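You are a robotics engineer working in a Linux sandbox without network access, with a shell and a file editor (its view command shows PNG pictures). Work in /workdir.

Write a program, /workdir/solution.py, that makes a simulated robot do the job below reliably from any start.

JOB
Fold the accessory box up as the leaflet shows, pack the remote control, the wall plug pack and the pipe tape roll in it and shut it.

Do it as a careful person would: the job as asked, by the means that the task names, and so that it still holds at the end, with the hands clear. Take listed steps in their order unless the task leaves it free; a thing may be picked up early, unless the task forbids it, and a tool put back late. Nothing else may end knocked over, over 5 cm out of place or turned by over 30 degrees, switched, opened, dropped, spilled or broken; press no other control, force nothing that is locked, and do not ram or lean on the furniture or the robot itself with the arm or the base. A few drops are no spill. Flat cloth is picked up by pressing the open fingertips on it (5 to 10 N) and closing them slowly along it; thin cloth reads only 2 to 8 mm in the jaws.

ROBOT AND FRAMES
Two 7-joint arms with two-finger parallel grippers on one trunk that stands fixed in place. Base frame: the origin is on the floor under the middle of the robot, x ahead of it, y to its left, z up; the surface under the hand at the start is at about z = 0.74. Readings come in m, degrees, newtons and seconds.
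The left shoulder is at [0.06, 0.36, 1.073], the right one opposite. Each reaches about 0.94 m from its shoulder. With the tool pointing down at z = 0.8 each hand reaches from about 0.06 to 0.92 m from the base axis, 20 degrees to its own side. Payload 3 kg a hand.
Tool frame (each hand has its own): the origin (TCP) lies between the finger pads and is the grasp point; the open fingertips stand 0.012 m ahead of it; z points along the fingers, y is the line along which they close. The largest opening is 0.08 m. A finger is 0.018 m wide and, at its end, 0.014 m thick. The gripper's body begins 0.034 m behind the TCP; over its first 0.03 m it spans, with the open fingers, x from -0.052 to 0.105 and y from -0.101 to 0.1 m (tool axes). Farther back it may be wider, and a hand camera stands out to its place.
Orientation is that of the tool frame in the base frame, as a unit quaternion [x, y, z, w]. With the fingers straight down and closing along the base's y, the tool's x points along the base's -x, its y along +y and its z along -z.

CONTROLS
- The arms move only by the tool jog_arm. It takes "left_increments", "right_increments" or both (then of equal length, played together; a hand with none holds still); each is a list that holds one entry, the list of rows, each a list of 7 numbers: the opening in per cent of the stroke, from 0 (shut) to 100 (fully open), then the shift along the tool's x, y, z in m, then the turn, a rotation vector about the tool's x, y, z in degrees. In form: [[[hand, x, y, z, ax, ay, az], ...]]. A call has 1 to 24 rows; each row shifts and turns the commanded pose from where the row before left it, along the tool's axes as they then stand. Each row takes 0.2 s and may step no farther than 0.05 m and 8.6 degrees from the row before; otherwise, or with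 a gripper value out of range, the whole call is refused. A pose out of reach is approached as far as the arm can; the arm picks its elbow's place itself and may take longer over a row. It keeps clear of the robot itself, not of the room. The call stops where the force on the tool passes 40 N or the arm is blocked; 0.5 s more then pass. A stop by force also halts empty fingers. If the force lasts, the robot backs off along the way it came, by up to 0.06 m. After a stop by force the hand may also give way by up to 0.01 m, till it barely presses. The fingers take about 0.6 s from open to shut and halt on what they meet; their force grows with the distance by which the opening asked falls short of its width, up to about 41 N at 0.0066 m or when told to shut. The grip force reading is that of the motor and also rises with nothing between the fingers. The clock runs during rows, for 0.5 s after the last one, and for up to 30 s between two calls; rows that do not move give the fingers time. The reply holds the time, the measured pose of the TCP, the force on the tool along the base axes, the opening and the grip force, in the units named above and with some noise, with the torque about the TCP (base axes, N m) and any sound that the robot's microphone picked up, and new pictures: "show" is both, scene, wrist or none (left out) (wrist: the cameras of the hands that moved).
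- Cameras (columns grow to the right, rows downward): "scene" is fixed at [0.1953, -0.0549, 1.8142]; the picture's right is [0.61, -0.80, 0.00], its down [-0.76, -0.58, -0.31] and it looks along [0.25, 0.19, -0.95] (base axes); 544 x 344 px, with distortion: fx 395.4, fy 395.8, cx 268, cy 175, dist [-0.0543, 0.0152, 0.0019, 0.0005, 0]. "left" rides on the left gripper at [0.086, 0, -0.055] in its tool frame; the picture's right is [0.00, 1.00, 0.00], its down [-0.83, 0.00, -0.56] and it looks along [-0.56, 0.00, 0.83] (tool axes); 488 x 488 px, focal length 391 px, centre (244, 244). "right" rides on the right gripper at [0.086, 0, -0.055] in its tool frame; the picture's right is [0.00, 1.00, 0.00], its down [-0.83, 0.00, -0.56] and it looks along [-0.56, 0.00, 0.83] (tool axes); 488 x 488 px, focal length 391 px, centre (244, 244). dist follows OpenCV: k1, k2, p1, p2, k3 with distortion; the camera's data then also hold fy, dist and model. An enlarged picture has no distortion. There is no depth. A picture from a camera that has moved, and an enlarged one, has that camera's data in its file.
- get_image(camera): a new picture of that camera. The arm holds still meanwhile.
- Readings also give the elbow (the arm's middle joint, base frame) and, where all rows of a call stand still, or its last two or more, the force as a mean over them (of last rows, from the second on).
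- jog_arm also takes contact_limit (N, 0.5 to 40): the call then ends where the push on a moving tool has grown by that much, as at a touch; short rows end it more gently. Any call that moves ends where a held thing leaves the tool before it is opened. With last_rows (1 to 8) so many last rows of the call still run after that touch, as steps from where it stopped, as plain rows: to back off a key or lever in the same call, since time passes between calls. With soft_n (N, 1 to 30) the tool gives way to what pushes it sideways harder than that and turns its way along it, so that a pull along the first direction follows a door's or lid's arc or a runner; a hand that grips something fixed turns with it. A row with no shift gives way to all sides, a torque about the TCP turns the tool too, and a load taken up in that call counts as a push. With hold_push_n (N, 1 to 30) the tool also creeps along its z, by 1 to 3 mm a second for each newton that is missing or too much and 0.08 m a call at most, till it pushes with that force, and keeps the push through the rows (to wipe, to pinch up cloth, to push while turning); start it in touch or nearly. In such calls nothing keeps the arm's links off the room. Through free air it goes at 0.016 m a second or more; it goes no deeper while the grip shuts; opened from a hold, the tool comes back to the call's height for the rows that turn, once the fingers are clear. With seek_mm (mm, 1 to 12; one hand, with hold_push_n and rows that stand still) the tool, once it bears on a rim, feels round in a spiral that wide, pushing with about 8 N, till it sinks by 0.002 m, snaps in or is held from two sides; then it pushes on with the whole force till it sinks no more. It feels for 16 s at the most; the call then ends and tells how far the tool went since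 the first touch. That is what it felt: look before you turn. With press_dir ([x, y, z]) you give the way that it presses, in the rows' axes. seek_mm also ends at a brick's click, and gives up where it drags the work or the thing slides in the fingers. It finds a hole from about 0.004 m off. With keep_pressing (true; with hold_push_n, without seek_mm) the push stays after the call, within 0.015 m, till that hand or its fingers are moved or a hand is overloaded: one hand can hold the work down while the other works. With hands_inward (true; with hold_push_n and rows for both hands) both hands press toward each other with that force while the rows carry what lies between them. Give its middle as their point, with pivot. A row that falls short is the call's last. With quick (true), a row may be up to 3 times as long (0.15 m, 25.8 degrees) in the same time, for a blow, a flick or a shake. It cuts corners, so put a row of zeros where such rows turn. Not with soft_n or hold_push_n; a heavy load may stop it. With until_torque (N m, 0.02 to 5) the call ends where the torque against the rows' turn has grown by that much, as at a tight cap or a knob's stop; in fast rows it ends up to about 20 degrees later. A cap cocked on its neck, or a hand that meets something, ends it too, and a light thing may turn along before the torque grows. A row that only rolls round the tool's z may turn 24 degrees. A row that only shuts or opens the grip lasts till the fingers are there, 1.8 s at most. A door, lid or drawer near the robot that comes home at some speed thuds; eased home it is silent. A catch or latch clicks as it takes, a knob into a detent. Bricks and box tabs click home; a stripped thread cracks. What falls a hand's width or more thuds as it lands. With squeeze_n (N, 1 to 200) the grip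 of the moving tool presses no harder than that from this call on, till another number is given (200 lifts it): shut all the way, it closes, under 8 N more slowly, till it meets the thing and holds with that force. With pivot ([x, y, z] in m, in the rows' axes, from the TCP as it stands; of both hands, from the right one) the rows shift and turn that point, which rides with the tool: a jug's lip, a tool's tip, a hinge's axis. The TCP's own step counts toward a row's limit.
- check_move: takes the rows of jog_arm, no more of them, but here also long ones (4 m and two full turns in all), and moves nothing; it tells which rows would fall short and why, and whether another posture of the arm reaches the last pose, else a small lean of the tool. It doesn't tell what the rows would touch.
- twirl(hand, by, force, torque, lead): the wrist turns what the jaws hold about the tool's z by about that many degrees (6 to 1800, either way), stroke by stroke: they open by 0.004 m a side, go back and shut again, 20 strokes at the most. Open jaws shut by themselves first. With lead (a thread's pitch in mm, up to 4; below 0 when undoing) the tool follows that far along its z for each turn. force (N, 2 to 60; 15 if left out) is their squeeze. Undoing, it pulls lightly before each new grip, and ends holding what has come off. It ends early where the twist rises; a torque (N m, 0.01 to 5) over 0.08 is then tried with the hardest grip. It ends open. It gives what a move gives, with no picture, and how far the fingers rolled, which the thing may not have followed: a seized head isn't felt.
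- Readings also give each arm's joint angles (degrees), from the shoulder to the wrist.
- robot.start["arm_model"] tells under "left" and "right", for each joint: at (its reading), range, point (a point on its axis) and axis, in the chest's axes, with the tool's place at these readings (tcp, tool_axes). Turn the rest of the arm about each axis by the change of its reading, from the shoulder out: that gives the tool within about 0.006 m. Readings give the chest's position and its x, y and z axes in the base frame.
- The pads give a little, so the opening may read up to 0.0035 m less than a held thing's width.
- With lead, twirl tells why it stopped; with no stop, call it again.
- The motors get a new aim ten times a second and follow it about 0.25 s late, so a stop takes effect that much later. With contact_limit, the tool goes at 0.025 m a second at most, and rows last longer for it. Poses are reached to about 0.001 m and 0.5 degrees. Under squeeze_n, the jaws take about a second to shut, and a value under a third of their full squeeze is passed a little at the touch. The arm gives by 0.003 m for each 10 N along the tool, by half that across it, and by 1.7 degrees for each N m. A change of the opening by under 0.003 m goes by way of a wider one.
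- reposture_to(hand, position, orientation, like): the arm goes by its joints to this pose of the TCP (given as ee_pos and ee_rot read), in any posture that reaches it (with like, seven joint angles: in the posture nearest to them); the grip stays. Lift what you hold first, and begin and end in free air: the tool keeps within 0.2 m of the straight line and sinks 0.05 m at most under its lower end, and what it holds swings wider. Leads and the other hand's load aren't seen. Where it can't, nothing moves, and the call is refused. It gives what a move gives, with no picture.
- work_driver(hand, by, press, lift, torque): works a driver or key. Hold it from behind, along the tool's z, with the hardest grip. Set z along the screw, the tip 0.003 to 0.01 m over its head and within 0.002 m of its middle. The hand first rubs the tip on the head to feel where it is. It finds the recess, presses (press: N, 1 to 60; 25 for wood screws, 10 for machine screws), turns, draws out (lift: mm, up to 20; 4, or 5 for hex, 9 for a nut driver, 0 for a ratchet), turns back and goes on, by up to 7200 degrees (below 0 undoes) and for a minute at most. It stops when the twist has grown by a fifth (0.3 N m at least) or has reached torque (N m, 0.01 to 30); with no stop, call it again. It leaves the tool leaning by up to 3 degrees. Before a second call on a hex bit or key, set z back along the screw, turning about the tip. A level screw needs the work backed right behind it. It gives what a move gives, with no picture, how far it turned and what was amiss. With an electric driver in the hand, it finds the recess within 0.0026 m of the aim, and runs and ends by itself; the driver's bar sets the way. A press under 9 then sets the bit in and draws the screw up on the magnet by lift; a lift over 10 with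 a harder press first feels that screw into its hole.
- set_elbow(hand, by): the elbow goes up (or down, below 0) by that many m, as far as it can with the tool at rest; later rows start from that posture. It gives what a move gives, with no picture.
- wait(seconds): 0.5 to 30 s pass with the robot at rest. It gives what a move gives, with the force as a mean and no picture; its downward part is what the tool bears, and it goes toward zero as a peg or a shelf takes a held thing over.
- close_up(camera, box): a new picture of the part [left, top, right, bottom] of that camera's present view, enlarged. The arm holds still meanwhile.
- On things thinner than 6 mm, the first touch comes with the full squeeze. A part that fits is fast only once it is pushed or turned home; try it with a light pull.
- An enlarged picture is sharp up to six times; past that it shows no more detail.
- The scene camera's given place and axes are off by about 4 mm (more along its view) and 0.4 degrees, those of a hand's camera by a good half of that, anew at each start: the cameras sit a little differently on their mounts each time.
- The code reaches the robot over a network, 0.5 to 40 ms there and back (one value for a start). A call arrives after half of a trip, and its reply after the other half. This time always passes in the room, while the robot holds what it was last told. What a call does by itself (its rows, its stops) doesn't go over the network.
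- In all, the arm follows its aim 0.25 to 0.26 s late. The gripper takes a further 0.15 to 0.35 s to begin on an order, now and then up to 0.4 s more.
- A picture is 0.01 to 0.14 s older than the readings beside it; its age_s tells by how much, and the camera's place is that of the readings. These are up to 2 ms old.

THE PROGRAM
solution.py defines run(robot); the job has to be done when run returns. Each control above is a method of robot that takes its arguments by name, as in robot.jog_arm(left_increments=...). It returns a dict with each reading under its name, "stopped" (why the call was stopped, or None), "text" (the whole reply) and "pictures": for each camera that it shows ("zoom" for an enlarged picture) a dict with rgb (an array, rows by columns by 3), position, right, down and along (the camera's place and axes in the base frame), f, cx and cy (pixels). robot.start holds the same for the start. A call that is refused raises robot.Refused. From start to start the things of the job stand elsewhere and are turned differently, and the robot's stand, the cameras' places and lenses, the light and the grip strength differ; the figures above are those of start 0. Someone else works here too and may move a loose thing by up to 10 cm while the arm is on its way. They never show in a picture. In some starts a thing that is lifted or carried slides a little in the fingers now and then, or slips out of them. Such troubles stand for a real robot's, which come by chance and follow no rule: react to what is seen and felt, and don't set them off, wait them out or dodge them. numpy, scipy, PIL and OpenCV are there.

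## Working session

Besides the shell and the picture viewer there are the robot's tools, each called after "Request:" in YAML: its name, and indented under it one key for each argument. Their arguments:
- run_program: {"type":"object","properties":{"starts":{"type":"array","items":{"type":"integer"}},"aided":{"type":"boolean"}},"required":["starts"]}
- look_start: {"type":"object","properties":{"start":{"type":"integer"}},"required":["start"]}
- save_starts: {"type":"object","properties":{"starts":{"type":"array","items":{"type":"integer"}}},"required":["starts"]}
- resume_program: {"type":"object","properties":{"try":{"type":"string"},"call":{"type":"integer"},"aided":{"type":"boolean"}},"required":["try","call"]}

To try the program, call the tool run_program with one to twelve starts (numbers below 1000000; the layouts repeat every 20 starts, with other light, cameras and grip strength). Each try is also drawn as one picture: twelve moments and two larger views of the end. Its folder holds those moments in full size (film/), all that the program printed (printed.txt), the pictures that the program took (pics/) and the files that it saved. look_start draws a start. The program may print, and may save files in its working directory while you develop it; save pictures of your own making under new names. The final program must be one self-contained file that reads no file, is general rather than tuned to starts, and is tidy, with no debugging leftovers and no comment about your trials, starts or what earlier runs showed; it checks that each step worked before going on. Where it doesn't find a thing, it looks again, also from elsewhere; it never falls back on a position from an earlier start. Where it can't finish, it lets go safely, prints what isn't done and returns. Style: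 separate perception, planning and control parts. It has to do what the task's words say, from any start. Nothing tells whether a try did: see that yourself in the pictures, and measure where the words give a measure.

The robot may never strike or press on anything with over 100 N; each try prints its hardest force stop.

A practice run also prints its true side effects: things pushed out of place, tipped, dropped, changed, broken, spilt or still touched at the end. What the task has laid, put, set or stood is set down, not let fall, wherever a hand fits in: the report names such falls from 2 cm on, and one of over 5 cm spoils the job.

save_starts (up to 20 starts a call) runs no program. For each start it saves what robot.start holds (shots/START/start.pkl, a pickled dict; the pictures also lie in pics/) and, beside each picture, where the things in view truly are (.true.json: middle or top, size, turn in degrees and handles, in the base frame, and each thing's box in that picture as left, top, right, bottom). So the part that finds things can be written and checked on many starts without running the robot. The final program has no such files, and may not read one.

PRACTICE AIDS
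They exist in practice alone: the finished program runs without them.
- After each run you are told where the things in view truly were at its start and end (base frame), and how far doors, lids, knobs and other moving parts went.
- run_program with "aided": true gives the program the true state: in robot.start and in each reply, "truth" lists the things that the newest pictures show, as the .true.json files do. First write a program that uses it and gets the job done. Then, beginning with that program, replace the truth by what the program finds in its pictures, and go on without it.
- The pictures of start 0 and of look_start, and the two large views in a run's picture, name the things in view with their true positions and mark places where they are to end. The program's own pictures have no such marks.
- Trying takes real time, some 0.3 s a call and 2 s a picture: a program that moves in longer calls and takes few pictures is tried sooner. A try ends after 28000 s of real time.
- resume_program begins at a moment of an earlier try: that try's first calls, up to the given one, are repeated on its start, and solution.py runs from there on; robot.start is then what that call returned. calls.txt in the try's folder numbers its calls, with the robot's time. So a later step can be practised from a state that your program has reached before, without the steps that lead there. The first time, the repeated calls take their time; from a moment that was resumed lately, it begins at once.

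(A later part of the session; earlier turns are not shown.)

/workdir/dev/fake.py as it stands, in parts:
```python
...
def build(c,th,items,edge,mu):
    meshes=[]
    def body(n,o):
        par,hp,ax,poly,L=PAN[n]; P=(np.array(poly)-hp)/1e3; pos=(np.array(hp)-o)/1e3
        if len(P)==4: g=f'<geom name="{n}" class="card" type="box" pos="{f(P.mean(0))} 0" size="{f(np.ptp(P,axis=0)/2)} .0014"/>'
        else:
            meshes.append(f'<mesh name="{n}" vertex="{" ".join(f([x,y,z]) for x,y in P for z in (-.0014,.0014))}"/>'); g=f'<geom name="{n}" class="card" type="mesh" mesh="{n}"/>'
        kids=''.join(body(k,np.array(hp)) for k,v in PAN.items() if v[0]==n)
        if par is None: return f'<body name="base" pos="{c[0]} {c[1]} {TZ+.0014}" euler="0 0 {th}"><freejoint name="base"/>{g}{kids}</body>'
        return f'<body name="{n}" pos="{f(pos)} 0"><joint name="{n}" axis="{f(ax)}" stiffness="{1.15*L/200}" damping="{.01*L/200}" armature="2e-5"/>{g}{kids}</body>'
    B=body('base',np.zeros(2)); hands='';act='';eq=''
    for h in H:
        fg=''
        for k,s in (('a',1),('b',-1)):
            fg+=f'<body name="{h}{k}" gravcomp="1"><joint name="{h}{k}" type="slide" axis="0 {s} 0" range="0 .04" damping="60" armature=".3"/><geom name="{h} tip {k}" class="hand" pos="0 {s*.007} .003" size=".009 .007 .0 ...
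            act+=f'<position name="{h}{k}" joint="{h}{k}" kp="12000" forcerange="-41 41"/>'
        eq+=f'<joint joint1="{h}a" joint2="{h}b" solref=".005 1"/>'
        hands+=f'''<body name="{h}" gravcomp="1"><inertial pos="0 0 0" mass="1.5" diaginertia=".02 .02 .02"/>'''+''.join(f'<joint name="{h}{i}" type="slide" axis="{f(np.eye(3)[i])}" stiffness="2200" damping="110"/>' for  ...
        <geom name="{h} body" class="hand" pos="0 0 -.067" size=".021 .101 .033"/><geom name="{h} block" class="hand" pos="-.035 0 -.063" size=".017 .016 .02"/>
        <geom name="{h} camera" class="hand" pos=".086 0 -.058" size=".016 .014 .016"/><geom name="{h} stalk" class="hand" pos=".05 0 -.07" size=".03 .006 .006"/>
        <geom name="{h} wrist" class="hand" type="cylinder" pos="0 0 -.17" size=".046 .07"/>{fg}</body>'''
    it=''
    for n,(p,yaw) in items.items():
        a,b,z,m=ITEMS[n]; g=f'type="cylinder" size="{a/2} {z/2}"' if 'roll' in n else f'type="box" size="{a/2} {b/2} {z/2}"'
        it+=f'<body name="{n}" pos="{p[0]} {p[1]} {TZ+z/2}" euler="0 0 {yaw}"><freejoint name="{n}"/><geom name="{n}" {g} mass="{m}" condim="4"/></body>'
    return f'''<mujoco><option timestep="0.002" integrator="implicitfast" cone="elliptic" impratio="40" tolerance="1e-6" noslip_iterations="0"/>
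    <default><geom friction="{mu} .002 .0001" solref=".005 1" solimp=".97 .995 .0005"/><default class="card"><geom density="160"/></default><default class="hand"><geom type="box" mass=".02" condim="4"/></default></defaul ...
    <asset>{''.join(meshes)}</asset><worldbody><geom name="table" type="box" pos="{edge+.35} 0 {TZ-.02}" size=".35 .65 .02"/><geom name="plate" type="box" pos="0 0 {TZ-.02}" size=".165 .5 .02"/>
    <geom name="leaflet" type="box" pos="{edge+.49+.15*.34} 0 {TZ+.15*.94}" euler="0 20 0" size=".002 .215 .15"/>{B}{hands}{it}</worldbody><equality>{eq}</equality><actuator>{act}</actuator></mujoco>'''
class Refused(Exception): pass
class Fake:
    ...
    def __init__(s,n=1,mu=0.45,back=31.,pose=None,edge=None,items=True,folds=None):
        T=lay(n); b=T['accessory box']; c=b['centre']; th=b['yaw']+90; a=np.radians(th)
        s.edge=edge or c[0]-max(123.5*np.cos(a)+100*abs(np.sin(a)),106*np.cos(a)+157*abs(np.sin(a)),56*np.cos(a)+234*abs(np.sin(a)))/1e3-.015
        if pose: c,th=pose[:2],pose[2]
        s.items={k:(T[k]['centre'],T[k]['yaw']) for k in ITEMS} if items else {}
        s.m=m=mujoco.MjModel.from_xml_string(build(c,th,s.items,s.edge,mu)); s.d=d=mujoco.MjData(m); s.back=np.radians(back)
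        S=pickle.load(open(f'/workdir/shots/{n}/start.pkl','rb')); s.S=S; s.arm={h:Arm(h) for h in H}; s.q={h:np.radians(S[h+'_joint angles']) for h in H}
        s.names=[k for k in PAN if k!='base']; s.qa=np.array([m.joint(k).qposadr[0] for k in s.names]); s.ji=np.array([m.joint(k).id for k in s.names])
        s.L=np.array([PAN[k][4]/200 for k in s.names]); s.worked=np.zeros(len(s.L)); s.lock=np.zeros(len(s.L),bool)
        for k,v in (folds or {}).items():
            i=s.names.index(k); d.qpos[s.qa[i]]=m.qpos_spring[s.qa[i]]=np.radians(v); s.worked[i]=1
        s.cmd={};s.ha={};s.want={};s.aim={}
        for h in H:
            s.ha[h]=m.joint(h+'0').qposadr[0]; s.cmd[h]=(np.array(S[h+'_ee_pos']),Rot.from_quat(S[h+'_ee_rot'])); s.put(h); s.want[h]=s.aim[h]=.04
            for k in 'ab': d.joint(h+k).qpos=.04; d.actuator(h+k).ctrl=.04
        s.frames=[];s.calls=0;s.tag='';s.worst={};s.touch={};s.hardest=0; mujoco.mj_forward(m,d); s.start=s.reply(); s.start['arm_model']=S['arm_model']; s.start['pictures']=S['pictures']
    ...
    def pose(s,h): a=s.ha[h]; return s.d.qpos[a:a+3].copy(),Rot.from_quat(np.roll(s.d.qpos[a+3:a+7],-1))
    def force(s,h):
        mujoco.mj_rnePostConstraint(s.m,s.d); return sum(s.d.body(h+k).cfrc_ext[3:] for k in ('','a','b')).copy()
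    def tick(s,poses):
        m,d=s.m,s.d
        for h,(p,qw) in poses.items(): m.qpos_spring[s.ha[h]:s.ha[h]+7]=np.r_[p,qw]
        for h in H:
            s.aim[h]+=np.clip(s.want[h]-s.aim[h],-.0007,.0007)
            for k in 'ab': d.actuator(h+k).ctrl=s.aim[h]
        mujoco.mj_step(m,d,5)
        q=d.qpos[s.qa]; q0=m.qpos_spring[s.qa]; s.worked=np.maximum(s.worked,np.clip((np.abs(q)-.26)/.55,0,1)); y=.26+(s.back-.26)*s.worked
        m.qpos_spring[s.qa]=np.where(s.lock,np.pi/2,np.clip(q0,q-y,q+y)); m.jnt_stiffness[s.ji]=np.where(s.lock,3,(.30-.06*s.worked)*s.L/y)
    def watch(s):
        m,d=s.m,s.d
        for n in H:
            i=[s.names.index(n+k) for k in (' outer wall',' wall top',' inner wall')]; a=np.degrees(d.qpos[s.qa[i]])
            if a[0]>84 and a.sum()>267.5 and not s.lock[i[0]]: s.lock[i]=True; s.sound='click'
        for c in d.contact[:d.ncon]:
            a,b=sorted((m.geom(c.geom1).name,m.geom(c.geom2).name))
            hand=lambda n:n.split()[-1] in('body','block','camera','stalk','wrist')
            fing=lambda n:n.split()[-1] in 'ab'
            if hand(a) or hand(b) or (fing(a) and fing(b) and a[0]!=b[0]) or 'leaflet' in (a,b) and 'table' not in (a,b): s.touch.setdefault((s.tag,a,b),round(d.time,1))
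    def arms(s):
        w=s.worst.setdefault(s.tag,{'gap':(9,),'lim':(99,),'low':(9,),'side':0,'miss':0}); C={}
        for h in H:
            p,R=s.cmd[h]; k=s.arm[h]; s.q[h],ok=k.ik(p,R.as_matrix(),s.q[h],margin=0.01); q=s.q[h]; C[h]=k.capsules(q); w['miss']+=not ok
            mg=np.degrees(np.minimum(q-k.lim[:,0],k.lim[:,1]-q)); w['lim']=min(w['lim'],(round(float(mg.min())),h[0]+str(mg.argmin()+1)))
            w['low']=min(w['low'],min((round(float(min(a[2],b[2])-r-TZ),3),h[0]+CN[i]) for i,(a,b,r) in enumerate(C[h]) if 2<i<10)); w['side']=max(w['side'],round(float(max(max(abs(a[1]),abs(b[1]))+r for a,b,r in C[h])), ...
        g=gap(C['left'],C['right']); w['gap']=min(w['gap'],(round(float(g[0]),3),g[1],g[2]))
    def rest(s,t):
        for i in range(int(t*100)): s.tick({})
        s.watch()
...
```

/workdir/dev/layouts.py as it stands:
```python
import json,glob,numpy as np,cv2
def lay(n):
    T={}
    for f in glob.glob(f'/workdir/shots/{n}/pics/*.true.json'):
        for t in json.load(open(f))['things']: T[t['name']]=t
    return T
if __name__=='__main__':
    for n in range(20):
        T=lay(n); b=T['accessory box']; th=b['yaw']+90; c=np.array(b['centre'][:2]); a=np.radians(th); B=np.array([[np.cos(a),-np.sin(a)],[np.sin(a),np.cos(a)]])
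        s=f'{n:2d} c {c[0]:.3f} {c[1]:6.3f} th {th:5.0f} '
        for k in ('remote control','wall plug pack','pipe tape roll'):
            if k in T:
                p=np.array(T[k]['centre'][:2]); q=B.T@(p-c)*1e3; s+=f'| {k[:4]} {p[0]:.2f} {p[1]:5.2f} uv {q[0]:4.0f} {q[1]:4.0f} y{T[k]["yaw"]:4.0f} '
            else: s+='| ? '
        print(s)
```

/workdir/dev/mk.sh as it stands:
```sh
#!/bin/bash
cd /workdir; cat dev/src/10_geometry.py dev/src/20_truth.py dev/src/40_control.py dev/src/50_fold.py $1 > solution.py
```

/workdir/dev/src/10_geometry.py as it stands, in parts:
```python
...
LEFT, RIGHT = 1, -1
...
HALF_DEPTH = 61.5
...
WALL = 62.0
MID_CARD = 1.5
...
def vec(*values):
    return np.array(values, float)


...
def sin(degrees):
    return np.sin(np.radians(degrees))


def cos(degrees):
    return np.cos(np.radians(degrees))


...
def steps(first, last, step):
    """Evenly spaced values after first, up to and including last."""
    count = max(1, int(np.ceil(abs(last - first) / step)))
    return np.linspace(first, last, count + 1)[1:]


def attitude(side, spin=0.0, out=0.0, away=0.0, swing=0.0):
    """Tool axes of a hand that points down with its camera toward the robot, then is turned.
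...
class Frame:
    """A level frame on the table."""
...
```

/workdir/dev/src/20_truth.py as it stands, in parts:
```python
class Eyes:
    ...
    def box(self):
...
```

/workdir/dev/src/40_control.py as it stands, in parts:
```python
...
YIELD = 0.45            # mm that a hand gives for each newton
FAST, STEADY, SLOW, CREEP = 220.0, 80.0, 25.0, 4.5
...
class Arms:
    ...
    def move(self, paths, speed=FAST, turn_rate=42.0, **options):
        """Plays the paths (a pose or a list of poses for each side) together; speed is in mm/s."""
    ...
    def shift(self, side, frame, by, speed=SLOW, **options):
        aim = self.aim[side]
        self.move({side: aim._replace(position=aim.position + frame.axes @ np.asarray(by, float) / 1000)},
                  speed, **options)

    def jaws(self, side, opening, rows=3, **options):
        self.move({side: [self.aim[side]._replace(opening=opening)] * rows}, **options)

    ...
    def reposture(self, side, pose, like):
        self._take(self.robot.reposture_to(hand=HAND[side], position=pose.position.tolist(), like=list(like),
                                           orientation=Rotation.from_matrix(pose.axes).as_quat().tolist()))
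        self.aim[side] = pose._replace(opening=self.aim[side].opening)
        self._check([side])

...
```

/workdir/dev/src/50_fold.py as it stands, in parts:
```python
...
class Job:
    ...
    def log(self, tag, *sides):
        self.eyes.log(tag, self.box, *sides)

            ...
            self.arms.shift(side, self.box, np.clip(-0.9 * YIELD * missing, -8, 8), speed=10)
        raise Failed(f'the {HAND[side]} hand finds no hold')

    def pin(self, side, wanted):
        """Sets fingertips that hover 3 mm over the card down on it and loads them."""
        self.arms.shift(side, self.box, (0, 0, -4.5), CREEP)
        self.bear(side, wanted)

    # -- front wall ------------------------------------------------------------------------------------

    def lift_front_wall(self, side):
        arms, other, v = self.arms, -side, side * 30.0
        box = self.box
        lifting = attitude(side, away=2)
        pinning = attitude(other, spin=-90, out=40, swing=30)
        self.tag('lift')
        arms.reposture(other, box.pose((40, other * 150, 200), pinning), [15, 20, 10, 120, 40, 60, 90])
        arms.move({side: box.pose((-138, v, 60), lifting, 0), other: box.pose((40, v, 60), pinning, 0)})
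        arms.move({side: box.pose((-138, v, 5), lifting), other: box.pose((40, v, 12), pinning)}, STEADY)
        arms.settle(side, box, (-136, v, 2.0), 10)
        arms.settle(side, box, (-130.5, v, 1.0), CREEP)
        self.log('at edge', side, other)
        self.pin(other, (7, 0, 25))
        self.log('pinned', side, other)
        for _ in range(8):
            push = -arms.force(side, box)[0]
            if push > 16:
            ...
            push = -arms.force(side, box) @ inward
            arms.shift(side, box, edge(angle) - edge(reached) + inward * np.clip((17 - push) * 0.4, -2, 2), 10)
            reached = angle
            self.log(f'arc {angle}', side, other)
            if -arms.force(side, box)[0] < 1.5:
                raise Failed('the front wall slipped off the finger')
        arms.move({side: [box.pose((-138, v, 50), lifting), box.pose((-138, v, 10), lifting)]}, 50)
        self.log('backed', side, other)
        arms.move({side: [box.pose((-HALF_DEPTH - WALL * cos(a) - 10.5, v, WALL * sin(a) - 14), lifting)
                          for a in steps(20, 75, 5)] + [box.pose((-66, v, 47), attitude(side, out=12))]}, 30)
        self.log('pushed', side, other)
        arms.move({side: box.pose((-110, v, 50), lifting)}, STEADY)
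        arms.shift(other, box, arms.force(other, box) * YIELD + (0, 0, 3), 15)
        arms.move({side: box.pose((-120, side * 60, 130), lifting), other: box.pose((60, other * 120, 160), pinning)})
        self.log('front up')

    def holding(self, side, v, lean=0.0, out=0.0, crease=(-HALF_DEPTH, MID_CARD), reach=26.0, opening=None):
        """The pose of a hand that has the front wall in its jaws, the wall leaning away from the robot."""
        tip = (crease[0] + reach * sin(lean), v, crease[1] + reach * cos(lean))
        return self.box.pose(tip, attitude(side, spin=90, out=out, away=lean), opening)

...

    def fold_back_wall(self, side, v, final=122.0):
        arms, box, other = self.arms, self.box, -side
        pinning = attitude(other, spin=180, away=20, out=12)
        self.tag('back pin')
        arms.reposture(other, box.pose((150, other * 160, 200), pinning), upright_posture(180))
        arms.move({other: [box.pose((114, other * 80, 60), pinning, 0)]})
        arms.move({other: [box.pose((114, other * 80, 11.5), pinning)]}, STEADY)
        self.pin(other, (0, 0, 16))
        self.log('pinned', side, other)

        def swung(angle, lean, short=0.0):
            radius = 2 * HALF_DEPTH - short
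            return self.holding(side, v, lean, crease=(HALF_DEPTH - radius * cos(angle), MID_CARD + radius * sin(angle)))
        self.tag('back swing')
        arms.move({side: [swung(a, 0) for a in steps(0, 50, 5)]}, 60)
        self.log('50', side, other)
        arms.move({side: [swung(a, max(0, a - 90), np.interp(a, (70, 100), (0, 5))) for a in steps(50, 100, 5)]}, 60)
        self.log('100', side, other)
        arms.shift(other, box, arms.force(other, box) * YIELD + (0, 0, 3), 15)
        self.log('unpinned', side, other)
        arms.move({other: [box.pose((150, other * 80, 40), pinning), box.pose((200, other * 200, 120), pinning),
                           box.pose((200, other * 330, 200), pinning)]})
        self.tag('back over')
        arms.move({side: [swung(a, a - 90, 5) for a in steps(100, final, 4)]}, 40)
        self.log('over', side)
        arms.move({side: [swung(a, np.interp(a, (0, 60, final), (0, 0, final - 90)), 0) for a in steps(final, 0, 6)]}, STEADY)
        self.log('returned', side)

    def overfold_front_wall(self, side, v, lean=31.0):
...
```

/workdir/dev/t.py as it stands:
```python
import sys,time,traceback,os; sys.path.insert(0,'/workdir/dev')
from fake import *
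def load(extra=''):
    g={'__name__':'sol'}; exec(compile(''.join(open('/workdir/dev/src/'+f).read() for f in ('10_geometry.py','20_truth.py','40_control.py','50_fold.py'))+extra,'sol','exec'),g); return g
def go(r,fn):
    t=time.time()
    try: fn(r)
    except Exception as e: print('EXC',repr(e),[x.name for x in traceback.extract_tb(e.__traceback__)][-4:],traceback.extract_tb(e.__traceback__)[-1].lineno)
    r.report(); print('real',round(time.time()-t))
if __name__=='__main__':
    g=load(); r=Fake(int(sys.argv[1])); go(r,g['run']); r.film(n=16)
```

```bash
cd /workdir; head -12 runs/026_start1/printed.txt | cut -c1-170; sed -n 18,26p runs/026_start1/calls.txt; cat > dev/x.py <<'EOF'


def run(robot):
    job = Job(robot); arms = job.arms
    job.box = box = job.eyes.box() if type(robot).__name__ == 'Fake' else Frame((0.459, -0.015, 0.74), 3.1)
    pin = attitude(LEFT, spin=-90, out=40, swing=55)
    if type(robot).__name__ == 'Fake':
        arms.reposture(LEFT, box.pose((40, 150, 200), pin), [15, 20, 10, 120, 40, 60, 90])
        arms.move({RIGHT: box.pose((-138, -45, 60), attitude(RIGHT), 0)})
    else:
        arms.shift(LEFT, box, (0, 0, 3), 15)
    arms.move({LEFT: box.pose((50, -45, 40), pin, 0), RIGHT: box.pose((-138, -45, 12), attitude(RIGHT), 0)}, STEADY)
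    arms.move({LEFT: box.pose((50, -45, 12), pin, 0)}, STEADY)
    job.pin(LEFT, (3, 0, 22))
    def at(a):
        lean = np.interp(a, (70, 120), (0, -25)); v = np.interp(a, (110, 140), (-45, -70))
        r = np.interp(a, (75, 95), (WALL, 48))
        if a <= 75:
            return box.pose((-HALF_DEPTH - WALL * cos(a) - 10.5, v, WALL * sin(a) - 14), attitude(RIGHT))
        corner = vec(-HALF_DEPTH - 48 * cos(a) - 1.5 * sin(a), v, MID_CARD + 48 * sin(a) - 1.5 * cos(a))
        k = np.interp(a, (140, 160), (1, -1))
        return box.pose(corner - 9 * k * vec(cos(lean), 0, -sin(lean)), attitude(RIGHT, away=lean, out=8))
    last = 20
    for a, hold in ((92, 0), (92, 0), (92, 5), (92, 25), (112, 0), (132, 0), (152, 0), (170, 0), (170, 10)):
        arms.move({RIGHT: [at(x) for x in steps(last, a, 6)]}, 50)
        job.log(f'to {a}', RIGHT)
        if hold:
            arms.rest(hold); job.log(f'held {hold}', RIGHT)
        last = a * 0.4
        arms.move({RIGHT: [at(x) for x in steps(a, last, 10)]}, 90)
        job.log('   free')
    arms.rest(10); job.log('   free')
EOF
cat > /tmp/c.py <<'EOF'
import sys; sys.path.insert(0,'/workdir/dev')
from t import *
g=load(open('/workdir/dev/x.py').read().replace('(92, 0), (92, 0), (92, 5), (92, 25), ','').replace(', (170, 10)',''))
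r=Fake(1,folds={'front wall':25},items=False); go(r,g['run'])
EOF
python3 /tmp/c.py | cut -c1-170
```

```text
   8.8 at edge box [3, 0, 2] y0.6  | r [-130.0, -30.1, 1.2] F[0, 0, 0] o0.0 | l [39.2, -30.1, 13.5] F[0, 0, 0] o0.0
  14.3 pinned box [3, 0, 1] y0.6  | r [-130.3, -30.1, 1.3] F[1, -1, 0] o0.0 | l [40.7, -29.5, 8.5] F[8, -1, 23] o0.0
  19.7 loaded box [3, 0, 1] y0.6  | r [-129.8, -30.1, 1.1] F[-17, -2, 5] o0.0 | l [40.7, -29.5, 8.5] F[8, -2, 23] o0.0
  21.2 arc 8 box [1, 0, 1] y0.6 fw=7 | r [-131.2, -30.2, 8.6] F[-15, -2, 0] o0.0 | l [38.5, -29.4, 8.5] F[9, -1, 21] o0.0
  22.6 arc 14 box [1, 0, 1] y0.6 fw=11 | r [-130.2, -30.3, 13.3] F[-17, 2, -1] o0.0 | l [38.8, -29.5, 8.5] F[9, -1, 23] o0.0
  23.9 arc 20 box [1, 0, 1] y0.6 fw=18 | r [-128.5, -30.4, 20.6] F[-18, -1, 1] o0.0 | l [38.9, -29.2, 8.7] F[10, -2, 22] o0.0
  25.5 arc 28 box [2, 0, 1] y0.6 fw=28 | r [-124.0, -30.1, 30.3] F[-18, 1, 4] o0.0 | l [39.0, -29.1, 8.7] F[11, -1, 22] o0.0
  27.0 arc 37 box [2, 0, 1] y0.6 fw=37 | r [-118.5, -30.3, 39.1] F[-18, -3, 8] o0.0 | l [39.0, -29.1, 8.7] F[11, -2, 21] o0.0
  28.6 arc 46 box [2, 0, 1] y0.6 fw=48 | r [-110.9, -30.0, 48.0] F[-10, 0, 5] o0.0 | l [39.1, -29.1, 8.7] F[10, -2, 22] o0.0
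  30.1 arc 54 box [2, 0, 1] y0.6 fw=57 | r [-102.6, -30.1, 54.3] F[-12, -2, 12] o0.0 | l [39.0, -29.1, 8.7] F[11, -2, 22] o0.0
  32.2 backed box [1, 0, 1] y0.6 fw=25 | r [-137.4, -29.5, 9.9] F[0, 0, 0] o0.0 | l [38.3, -29.0, 8.6] F[8, 0, 23] o0.0
  36.0 pushed box [1, 0, 1] y0.6 fw=94 | r [-67.7, -29.5, 46.8] F[-4, 1, 0] o0.0 | l [38.4, -29.1, 8.6] F[9, 0, 25] o0.0
18 25.5 s jog_arm
19 27.0 s jog_arm
20 28.6 s jog_arm
21 30.1 s jog_arm
22 32.2 s jog_arm
23 36.0 s jog_arm
24 37.2 s jog_arm
25 38.8 s jog_arm
26 40.3 s jog_arm
  15.3 to 112 box [0, 0, 1] y0.0 fw=110 | r [-55.6, -45.7, 43.9] F[-5, 2, 1] o-0.0
  17.4    free box [0, 0, 1] y0.0 fw=79
  21.0 to 132 box [0, 0, 1] y0.1 fw=131 | r [-40.5, -62.4, 35.8] F[-4, 2, 3] o-0.0
  23.3    free box [0, 0, 1] y0.1 fw=100
  27.4 to 152 box [1, -1, 1] y0.7 fw=146 lfe=-12 rfe=-12 | r [-24.5, -69.8, 30.1] F[-14, 0, 9] o-0.0
  30.1    free box [1, -1, 1] y0.7 fw=115
  34.6 to 170 box [1, -1, 1] y0.9 fw=160 lfe=-72 rfe=-42 | r [-12.2, -70.1, 21.9] F[-13, 0, 15] o-0.0
  37.5    free box [1, -1, 1] y0.9 fw=130 lfe=-41 rfe=-14
  47.6    free box [1, -1, 1] y0.9 fw=130 lfe=-41 rfe=-14
                       {'gap': (0.048, 'hand', 'hand'), 'lim': (1, 'r6'), 'low': (0.055, 'll7'), 'side': 0.48, 'miss': 0}
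TOUCH 34.6 ('', 'right body', 'right front ear')
calls 16 time 48 hardest 24
real 31
```

```bash
cd /workdir; dev/mk.sh dev/x.py
```

```text
(no output)
```

Request:
resume_program:
  try: "runs/026_start1"
  call: 24
  aided: true

```text
start 1: the program crashed; ended at 39 s after 2 calls; force stops 0; side effects: kit box front is still touched; picture: runs/027_start1/film.png
truly, at the start (base frame, m): accessory box middle [0.458, -0.015, 0.741], turned -87.0 degrees; remote control middle [0.672, 0.346, 0.749], turned 169.0 degrees; accessory box inside top [0.462, -0.015, 0.743], turned -87.0 degrees; wall plug pack middle [0.729, -0.217, 0.751], turned 1.0 degrees; pipe tape roll middle [0.408, -0.331, 0.752], turned 105.0 degrees; accessory box left lid wing middle [0.638, 0.108, 0.741], turned to 0.0 degrees (shut 90.0, open 0.0); accessory box left back ear middle [0.544, 0.116, 0.741], turned to 0.0 degrees (shut 90.0, open 0.0); accessory box left inner wall middle [0.449, 0.189, 0.741], turned to 0.0 degrees (shut 90.0, open 0.0); accessory box left wall top middle [0.451, 0.155, 0.741], turned to 0.0 degrees (shut 90.0, open 0.0); accessory box left outer wall middle [0.452, 0.12, 0.741], turned to 0.0 degrees (shut 90.0, open 0.0); accessory box right inner wall middle [0.467, -0.219, 0.741], turned to 0.0 degrees (shut 90.0, open 0.0); accessory box lid middle [0.643, -0.007, 0.741], turned to -0.0 degrees (shut 90.0, open 0.0); accessory box right wall top middle [0.466, -0.185, 0.741], turned to 0.0 degrees (shut 90.0, open 0.0); accessory box back wall middle [0.551, -0.011, 0.741], turned to -0.0 degrees (shut 90.0, open 0.0); accessory box tuck flap middle [0.73, -0.003, 0.741], turned to -0.0 degrees (shut 90.0, open 0.0); accessory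 box right outer wall middle [0.464, -0.15, 0.741], turned to 0.0 degrees (shut 90.0, open 0.0)
truly, at the end (base frame, m): accessory box middle [0.447, -0.024, 0.751], turned -84.0 degrees; remote control middle [0.672, 0.346, 0.749], turned 169.0 degrees; accessory box inside top [0.451, -0.023, 0.753], turned -84.0 degrees; wall plug pack middle [0.729, -0.217, 0.751], turned 1.0 degrees; accessory box back wall middle [0.539, -0.014, 0.764], turned to -0.6 degrees (shut 90.0, open 0.0); accessory box front wall middle [0.356, -0.033, 0.746], turned to 16.4 degrees (shut 90.0, open 0.0); accessory box right back ear middle [0.551, -0.141, 0.764], turned to 0.0 degrees (shut 90.0, open 0.0); accessory box right front ear middle [0.371, -0.16, 0.746], turned to 0.0 degrees (shut 90.0, open 0.0); accessory box right outer wall middle [0.462, -0.158, 0.751], turned to 0.1 degrees (shut 90.0, open 0.0); accessory box lid middle [0.629, -0.005, 0.776], turned to 0.0 degrees (shut 90.0, open 0.0); accessory box right lid wing middle [0.642, -0.119, 0.777], turned to 0.0 degrees (shut 90.0, open 0.0); accessory box right wall top middle [0.465, -0.193, 0.751], turned to -0.0 degrees (shut 90.0, open 0.0); accessory box left front ear middle [0.344, 0.093, 0.746], turned to 0.0 degrees (shut 90.0, open 0.0); accessory box left back ear middle [0.524, 0.113, 0.764], turned to 0.0 degrees (shut 90.0, open 0.0); accessory box right inner wall middle [0.469, -0.227, 0.751], turned to -0.0 degrees (shut 90.0, open 0.0); accessory box left outer wall middle [0.433, 0.111, 0.751], turned to 0.0 degrees (shut 90.0, open 0.0)
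truly, parts that move: accessory box left lid wing turns from 90 (shut) to 0 (open) degrees: 0 at the start, 0 to 0 on the way, 0 at the end; accessory box left back ear turns from 90 (shut) to 0 (open) degrees: 0 at the start, 0 to 0 on the way, 0 at the end; accessory box left inner wall turns from 90 (shut) to 0 (open) degrees: 0 at the start, 0 to 0 on the way, 0 at the end; accessory box left wall top turns from 90 (shut) to 0 (open) degrees: 0 at the start, 0 to 0 on the way, 0 at the end; accessory box left outer wall turns from 90 (shut) to 0 (open) degrees: 0 at the start, 0 to 0 on the way, 0 at the end; accessory box right inner wall turns from 90 (shut) to 0 (open) degrees: 0 at the start, 0 to 0 on the way, -0 at the end; accessory box lid turns from 90 (shut) to 0 (open) degrees: -0 at the start, -0 to -0 on the way, 0 at the end; accessory box right wall top turns from 90 (shut) to 0 (open) degrees: 0 at the start, 0 to 0 on the way, -0 at the end
Traceback (most recent call last):
  File "solution.py", line 426, in run
    arms.move({LEFT: box.pose((50, -45, 40), pin, 0), RIGHT: box.pose((-138, -45, 12), attitude(RIGHT), 0)}, STEADY)
    ~~~~~~~~~^^^^^^^^^^^^^^^^^^^^^^^^^^^^^^^^^^^^^^^^^^^^^^^^^^^^^^^^^^^^^^^^^^^^^^^^^^^^^^^^^^^^^^^^^^^^^^^^^^^^^^^
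  File "solution.py", line 193, in move
    self._check(paths)
    ~~~~~~~~~~~^^^^^^^
  File "solution.py", line 233, in _check
    raise Stopped(f'the {HAND[side]} hand fell short by {off:.0f} mm and {askew:.0f} degrees')
<run_path>.Stopped: the left hand fell short by 13 mm and 1 degrees
```

```bash
cd /workdir; python3 - <<'EOF'
p='/workdir/dev/x.py'; s=open(p).read()
s=s.replace("        arms.shift(LEFT, box, (0, 0, 3), 15)\n","""        job.log('start', RIGHT, LEFT)
        try:
            arms.move({LEFT: arms.aim[LEFT]._replace(position=arms.aim[LEFT].position + box.axes @ vec(3, 0, 30) / 1000), RIGHT: box.pose((-140, -45, 55), attitude(RIGHT), 0)}, 20)
        except Stopped:
            pass
        job.log('unpinned'); job.box = box = job.eyes.box()
""")
open(p,'w').write(s)
EOF
dev/mk.sh dev/x.py
```

```text
(no output)
```

Request:
resume_program:
  try: "runs/026_start1"
  call: 24
  aided: true

```text
start 1: the program crashed; ended at 114 s after 24 calls; force stops 1, the hardest at 40 N; side effects: kit box is still touched; kit box front is still touched; picture: runs/028_start1/film.png
truly, at the start (base frame, m): accessory box middle [0.458, -0.015, 0.741], turned -87.0 degrees; remote control middle [0.672, 0.346, 0.749], turned 169.0 degrees; accessory box inside top [0.462, -0.015, 0.743], turned -87.0 degrees; wall plug pack middle [0.729, -0.217, 0.751], turned 1.0 degrees; pipe tape roll middle [0.408, -0.331, 0.752], turned 105.0 degrees; accessory box left lid wing middle [0.638, 0.108, 0.741], turned to 0.0 degrees (shut 90.0, open 0.0); accessory box left back ear middle [0.544, 0.116, 0.741], turned to 0.0 degrees (shut 90.0, open 0.0); accessory box left inner wall middle [0.449, 0.189, 0.741], turned to 0.0 degrees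 (shut 90.0, open 0.0); accessory box left wall top middle [0.451, 0.155, 0.741], turned to 0.0 degrees (shut 90.0, open 0.0); accessory box left outer wall middle [0.452, 0.12, 0.741], turned to 0.0 degrees (shut 90.0, open 0.0); accessory box right inner wall middle [0.467, -0.219, 0.741], turned to 0.0 degrees (shut 90.0, open 0.0); accessory box lid middle [0.643, -0.007, 0.741], turned to -0.0 degrees (shut 90.0, open 0.0); accessory box right wall top middle [0.466, -0.185, 0.741], turned to 0.0 degrees (shut 90.0, open 0.0); accessory box back wall middle [0.551, -0.011, 0.741], turned to -0.0 degrees (shut 90.0, open 0.0); accessory box tuck flap middle [0.73, -0.003, 0.741], turned to -0.0 degrees (shut 90.0, open 0.0); accessory box right outer wall middle [0.464, -0.15, 0.741], turned to 0.0 degrees (shut 90.0, open 0.0)
truly, at the end (base frame, m): accessory box middle [0.46, -0.015, 0.741], turned -85.0 degrees; remote control middle [0.672, 0.346, 0.749], turned 169.0 degrees; accessory box inside top [0.464, -0.014, 0.743], turned -85.0 degrees; wall plug pack middle [0.729, -0.217, 0.751], turned 1.0 degrees; pipe tape roll middle [0.408, -0.331, 0.752], turned 105.0 degrees; accessory box back wall middle [0.553, -0.007, 0.741], turned to -0.0 degrees (shut 90.0, open 0.0); accessory box right front ear middle [0.431, -0.145, 0.764], turned to -0.6 degrees (shut 90.0, open 0.0); accessory box front wall middle [0.42, -0.018, 0.764], turned to 133.1 degrees (shut 90.0, open 0.0); accessory box right outer wall middle [0.472, -0.149, 0.742], turned to 0.1 degrees (shut 90.0, open 0.0); accessory box right back ear middle [0.563, -0.134, 0.742], turned to 0.2 degrees (shut 90.0, open 0.0); accessory box right wall top middle [0.475, -0.184, 0.742], turned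 to -0.1 degrees (shut 90.0, open 0.0); accessory box lid middle [0.644, 0.001, 0.742], turned to 0.0 degrees (shut 90.0, open 0.0); accessory box right inner wall middle [0.478, -0.218, 0.742], turned to -0.0 degrees (shut 90.0, open 0.0); accessory box right lid wing middle [0.655, -0.114, 0.742], turned to 0.0 degrees (shut 90.0, open 0.0); accessory box left back ear middle [0.541, 0.12, 0.742], turned to 0.0 degrees (shut 90.0, open 0.0); accessory box left outer wall middle [0.449, 0.12, 0.742], turned to 0.1 degrees (shut 90.0, open 0.0)
truly, parts that move: accessory box left lid wing turns from 90 (shut) to 0 (open) degrees: 0 at the start, 0 to 0 on the way, 0 at the end; accessory box left back ear turns from 90 (shut) to 0 (open) degrees: 0 at the start, 0 to 0 on the way, 0 at the end; accessory box left inner wall turns from 90 (shut) to 0 (open) degrees: 0 at the start, 0 to 0 on the way, -0 at the end; accessory box left wall top turns from 90 (shut) to 0 (open) degrees: 0 at the start, 0 to 0 on the way, -0 at the end; accessory box left outer wall turns from 90 (shut) to 0 (open) degrees: 0 at the start, 0 to 0.1 on the way, 0.1 at the end; accessory box right inner wall turns from 90 (shut) to 0 (open) degrees: 0 at the start, 0 to 0 on the way, -0 at the end; accessory box lid turns from 90 (shut) to 0 (open) degrees: -0 at the start, -0 to -0 on the way, 0 at the end; accessory box right wall top turns from 90 (shut) to 0 (open) degrees: 0 at the start, -0.1 to 0 on the way, -0.1 at the end
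  37.0 start box [3, 0, 1] y-0.2 fw=45 | r [-107.8, -28.0, 50.0] F[0, 0, 0] o0.0 | l [39.5, -29.5, 8.6] F[7, 1, 24] o0.1
  39.6 unpinned box [-1, 0, 1] y-0.2 fw=45
  51.5 to 92 box [0, 0, 1] y0.0 fw=91 | r [-71.8, -44.7, 47.3] F[-4, 1, 3] o0.0
  53.5    free box [0, 0, 1] y0.0 fw=46
  56.2 to 92 box [-1, 0, 2] y0.0 fw=91 | r [-71.8, -44.8, 47.4] F[-3, -3, 0] o0.0
  58.2    free box [-1, 0, 1] y0.0 fw=47
  60.9 to 92 box [-1, 0, 2] y0.0 fw=92 | r [-70.7, -44.6, 47.2] F[-3, 1, 0] o0.0
  66.5 held 5 box [-1, 0, 2] y0.0 fw=92 | r [-70.5, -44.6, 47.3] F[-3, 0, 0] o0.0
  68.4    free box [-1, 0, 1] y0.0 fw=52
  71.2 to 92 box [-1, 0, 2] y0.0 fw=91 | r [-72.0, -44.4, 46.7] F[-3, -2, 1] o0.0
  96.7 held 25 box [-1, 0, 2] y0.0 fw=91 | r [-71.9, -44.1, 46.6] F[-4, -1, 0] o0.0
  98.6    free box [-1, 0, 1] y0.0 fw=52
 102.0 to 112 box [-1, 0, 2] y0.0 fw=112 | r [-54.4, -44.8, 43.8] F[-4, 2, 0] o0.0
 104.2    free box [-1, 0, 1] y0.0 fw=56
 107.9 to 132 box [-1, 0, 1] y0.0 fw=132 | r [-39.8, -60.9, 35.4] F[-3, 3, 2] o0.0
 110.3    free box [-1, 0, 1] y0.0 fw=66
Traceback (most recent call last):
  File "solution.py", line 444, in run
    arms.move({RIGHT: [at(x) for x in steps(last, a, 6)]}, 50)
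    ~~~~~~~~~^^^^^^^^^^^^^^^^^^^^^^^^^^^^^^^^^^^^^^^^^^^^^^^^^
  File "solution.py", line 193, in move
    self._check(paths)
    ~~~~~~~~~~~^^^^^^^
  File "solution.py", line 225, in _check
    raise Stopped(self.reply['stopped'])
<run_path>.Stopped: stopped in row 18 (left hand): the force on the tool passed its limit at 40 N (the readings are from after the stop); the commanded pose is now the measured one
```

```bash
cd /workdir/dev
python3 - <<'EOF'
p='/workdir/dev/fake.py'; s=open(p).read()
a=s.index("        q=d.qpos[s.qa]; q0="); b=s.index("    def watch")
s=s[:a]+'''        q=d.qpos[s.qa]; q0=m.qpos_spring[s.qa]; s.worked=np.maximum(s.worked,np.abs(q)); A=np.degrees(s.worked)
        y=np.radians(np.interp(A,(15,41,57,92,180),(15,26.4,32,46,90))); q0=np.clip(q0,q-y,q+y)
        q0=q0+(np.clip(q0,q-.87*y,q+.87*y)-q0)*.004
        m.qpos_spring[s.qa]=np.where(s.lock,np.pi/2,q0); m.jnt_stiffness[s.ji]=np.where(s.lock,3,np.interp(A,(15,40,92),(.30,.24,.20))*s.L/y)
'''+s[b:]
s=s.replace("s.worked[i]=1","s.worked[i]=abs(np.radians(v))/.56").replace('euler="0 20 0"','euler="0 25 0"').replace("edge+.49+.15*.34} 0 {TZ+.15*.94","edge+.49+.15*.423} 0 {TZ+.15*.906")
open(p,'w').write(s)
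p='/workdir/dev/src/50_fold.py'; s=open(p).read()
s=s.replace("out=40, swing=30","out=40, swing=45").replace("box.pose((40, v, 60), pinning, 0)","box.pose((48, v, 60), pinning, 0)").replace("box.pose((40, v, 12), pinning)","box.pose((48, v, 12), pinning)")
a=s.index("        arms.move({side: [box.pose((-HALF_DEPTH - WALL * cos(a) - 10.5"); b=s.index("        arms.shift(other, box, arms.force(other, box) * YIELD + (0, 0, 3), 15)\n        arms.move({side: box.pose((-120")
s=s[:a]+'''
        def pushing(angle):
            if angle <= 75:
                return box.pose((-HALF_DEPTH - WALL * cos(angle) - 10.5, v, WALL * sin(angle) - 14), lifting)
            axes = attitude(side, out=np.interp(angle, (75, 110), (0, 14)), away=np.interp(angle, (75, 120), (0, -8)))
            return box.pose((-HALF_DEPTH - 48 * cos(angle) - 10.5, v + side * np.interp(angle, (95, 120), (0, 12)),
                             MID_CARD + 48 * sin(angle) + np.interp(angle, (75, 110), (0, 4))), axes)
        arms.move({side: [pushing(a) for a in steps(20, 120, 5)]}, 35)
        arms.rest(3.5)
        self.log('pushed', side, other)
        arms.move({side: [pushing(100), box.pose((-112, v, 50), lifting)]}, 50)
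'''+s[b:]
s=s.replace("final=122.0","final=142.0")
s=s.replace("[swung(a, a - 90, 5) for a in steps(100, final, 4)]}, 40)","[swung(a, a - 90, np.interp(a, (112, final), (5, 2))) for a in steps(100, final, 4)]}, 40)\n        arms.rest(4)")
s=s.replace("np.interp(a, (0, 60, final), (0, 0, final - 90))","np.interp(a, (0, 50, final), (0, 0, final - 90))")
s=s.replace("        self.log('over', side)\n        arms.move({side: [self.holding(side, v, a) for a in steps(lean, 0, 8)]})\n        arms.jaws(side, 40)\n","        arms.rest(3)\n        self.log('over', side)\n        arms.move({side: [self.holding(side, v, a) for a in steps(lean, 0, 8)]})\n        self.log('back', side)\n        arms.jaws(side, 70)\n")
open(p,'w').write(s)
EOF
cat > /tmp/c.py <<'EOF'
import sys; sys.path.insert(0,'/workdir/dev')
from t import *
g=load()
r=Fake(1,items=False,mu=.55); go(r,g['run'])
EOF
python3 /tmp/c.py | grep -v arc | cut -c1-170; ./mk.sh
```

```text
   7.6 at edge box [2, 0, 1] y0.1  | r [-130.6, -30.0, 1.0] F[0, 0, 0] o-0.0 | l [48.0, -30.0, 12.0] F[0, 0, 0] o-0.0
  11.6 pinned box [2, 0, 1] y0.1  | r [-130.7, -30.0, 1.0] F[0, 0, 0] o-0.0 | l [47.7, -29.9, 8.4] F[7, 0, 24] o-0.0
  15.3 loaded box [2, 0, 1] y0.1  | r [-130.5, -30.0, 1.1] F[-17, 0, 0] o-0.0 | l [47.5, -29.9, 8.4] F[6, 0, 24] o-0.0
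  27.6 backed box [1, 0, 1] y0.1 fw=26 | r [-138.0, -30.0, 10.0] F[0, 0, 0] o-0.0 | l [45.1, -29.7, 8.4] F[5, 1, 24] o-0.0
  36.0 pushed box [1, 0, 1] y0.2 fw=116 | r [-49.5, -41.5, 47.8] F[-3, 1, 2] o-0.0 | l [44.5, -29.8, 8.4] F[4, 0, 24] o-0.0
  41.0 front up box [0, 0, 1] y0.1 fw=64
  50.6 gripped box [0, 0, 1] y0.1 fw=90 | r [-61.8, -78.0, 27.8] F[-1, 0, 1] o2.3
  61.3 pinned box [0, 0, 1] y0.1 fw=90 | r [-61.6, -78.0, 27.9] F[0, 0, 1] o2.3 | l [114.1, 80.0, 8.2] F[0, 1, 17] o-0.0
  63.8 50 box [21, -1, 52] y0.8 t45 bw=40 fw=46 l=6 | r [-20.1, -79.7, 122.6] F[-6, -4, 2] o2.4 | l [115.0, 80.2, 8.4] F[2, 0, 17] o-0.0
  66.7 100 box [72, -1, 62] y-178.7 t97 bw=97 fw=4 | r [85.7, -78.3, 149.3] F[-2, -1, 13] o2.4 | l [114.9, 80.2, 8.2] F[1, 0, 16] o-0.0
  68.0 unpinned box [72, -1, 62] y-179.1 t97 bw=97 fw=4 | r [85.7, -78.4, 149.2] F[-1, -1, 13] o2.4 | l [114.9, 80.1, 11.2] F[0, 0, 0] o-0.0
  79.3 over box [111, 0, 42] y-179.7 t139 bw=138 fw=4 | r [178.5, -77.9, 97.7] F[3, 0, 13] o2.4
  84.6 returned box [0, 0, 2] y-0.1 bw=74 fw=89 | r [-61.7, -78.2, 27.9] F[0, 0, 1] o2.3
  86.3 24 box [0, 0, 2] y-0.1 t1 bw=74 fw=113 | r [-51.3, -78.2, 25.9] F[-1, 0, 2] o2.3
  90.6 over box [0, 0, 2] y-0.1 t1 bw=63 fw=120 | r [-48.4, -78.2, 24.6] F[-1, 0, 2] o2.3
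  91.9 back box [0, 0, 2] y-0.1 bw=74 fw=89 | r [-61.5, -78.1, 27.7] F[0, 0, 0] o2.3
  93.0 released box [8, 0, 1] y1.6 bw=74 fw=66 | r [-61.5, -78.0, 27.5] F[0, 0, 0] o70.0
lift                   {'gap': (0.062, 'bulge', 'l7'), 'lim': (18, 'r4'), 'low': (0.052, 'll7'), 'side': 0.48, 'miss': 0}
grip                   {'gap': (0.278, 'bulge', 'l7'), 'lim': (20, 'r4'), 'low': (0.114, 'rl7'), 'side': 0.48, 'miss': 0}
back pin               {'gap': (0.103, 'hand', 'hand'), 'lim': (26, 'r4'), 'low': (0.076, 'll7'), 'side': 0.48, 'miss': 0}
back swing             {'gap': (0.054, 'bulge', 'l7'), 'lim': (25, 'r4'), 'low': (0.076, 'll7'), 'side': 0.5, 'miss': 0}
back over              {'gap': (0.073, 'hand', 'l7'), 'lim': (1, 'r4'), 'low': (0.06, 'rl7'), 'side': 0.5, 'miss': 27}
front over             {'gap': (0.088, 'hand', 'l7'), 'lim': (1, 'r4'), 'low': (0.036, 'rl7'), 'side': 0.5, 'miss': 17}
TOUCH 81.1 ('back over', 'leaflet', 'tuck flap')
TOUCH 86.3 ('front over', 'right body', 'right lid wing')
TOUCH 87.6 ('front over', 'lid', 'right body')
calls 51 time 93 hardest 26
real 56
```

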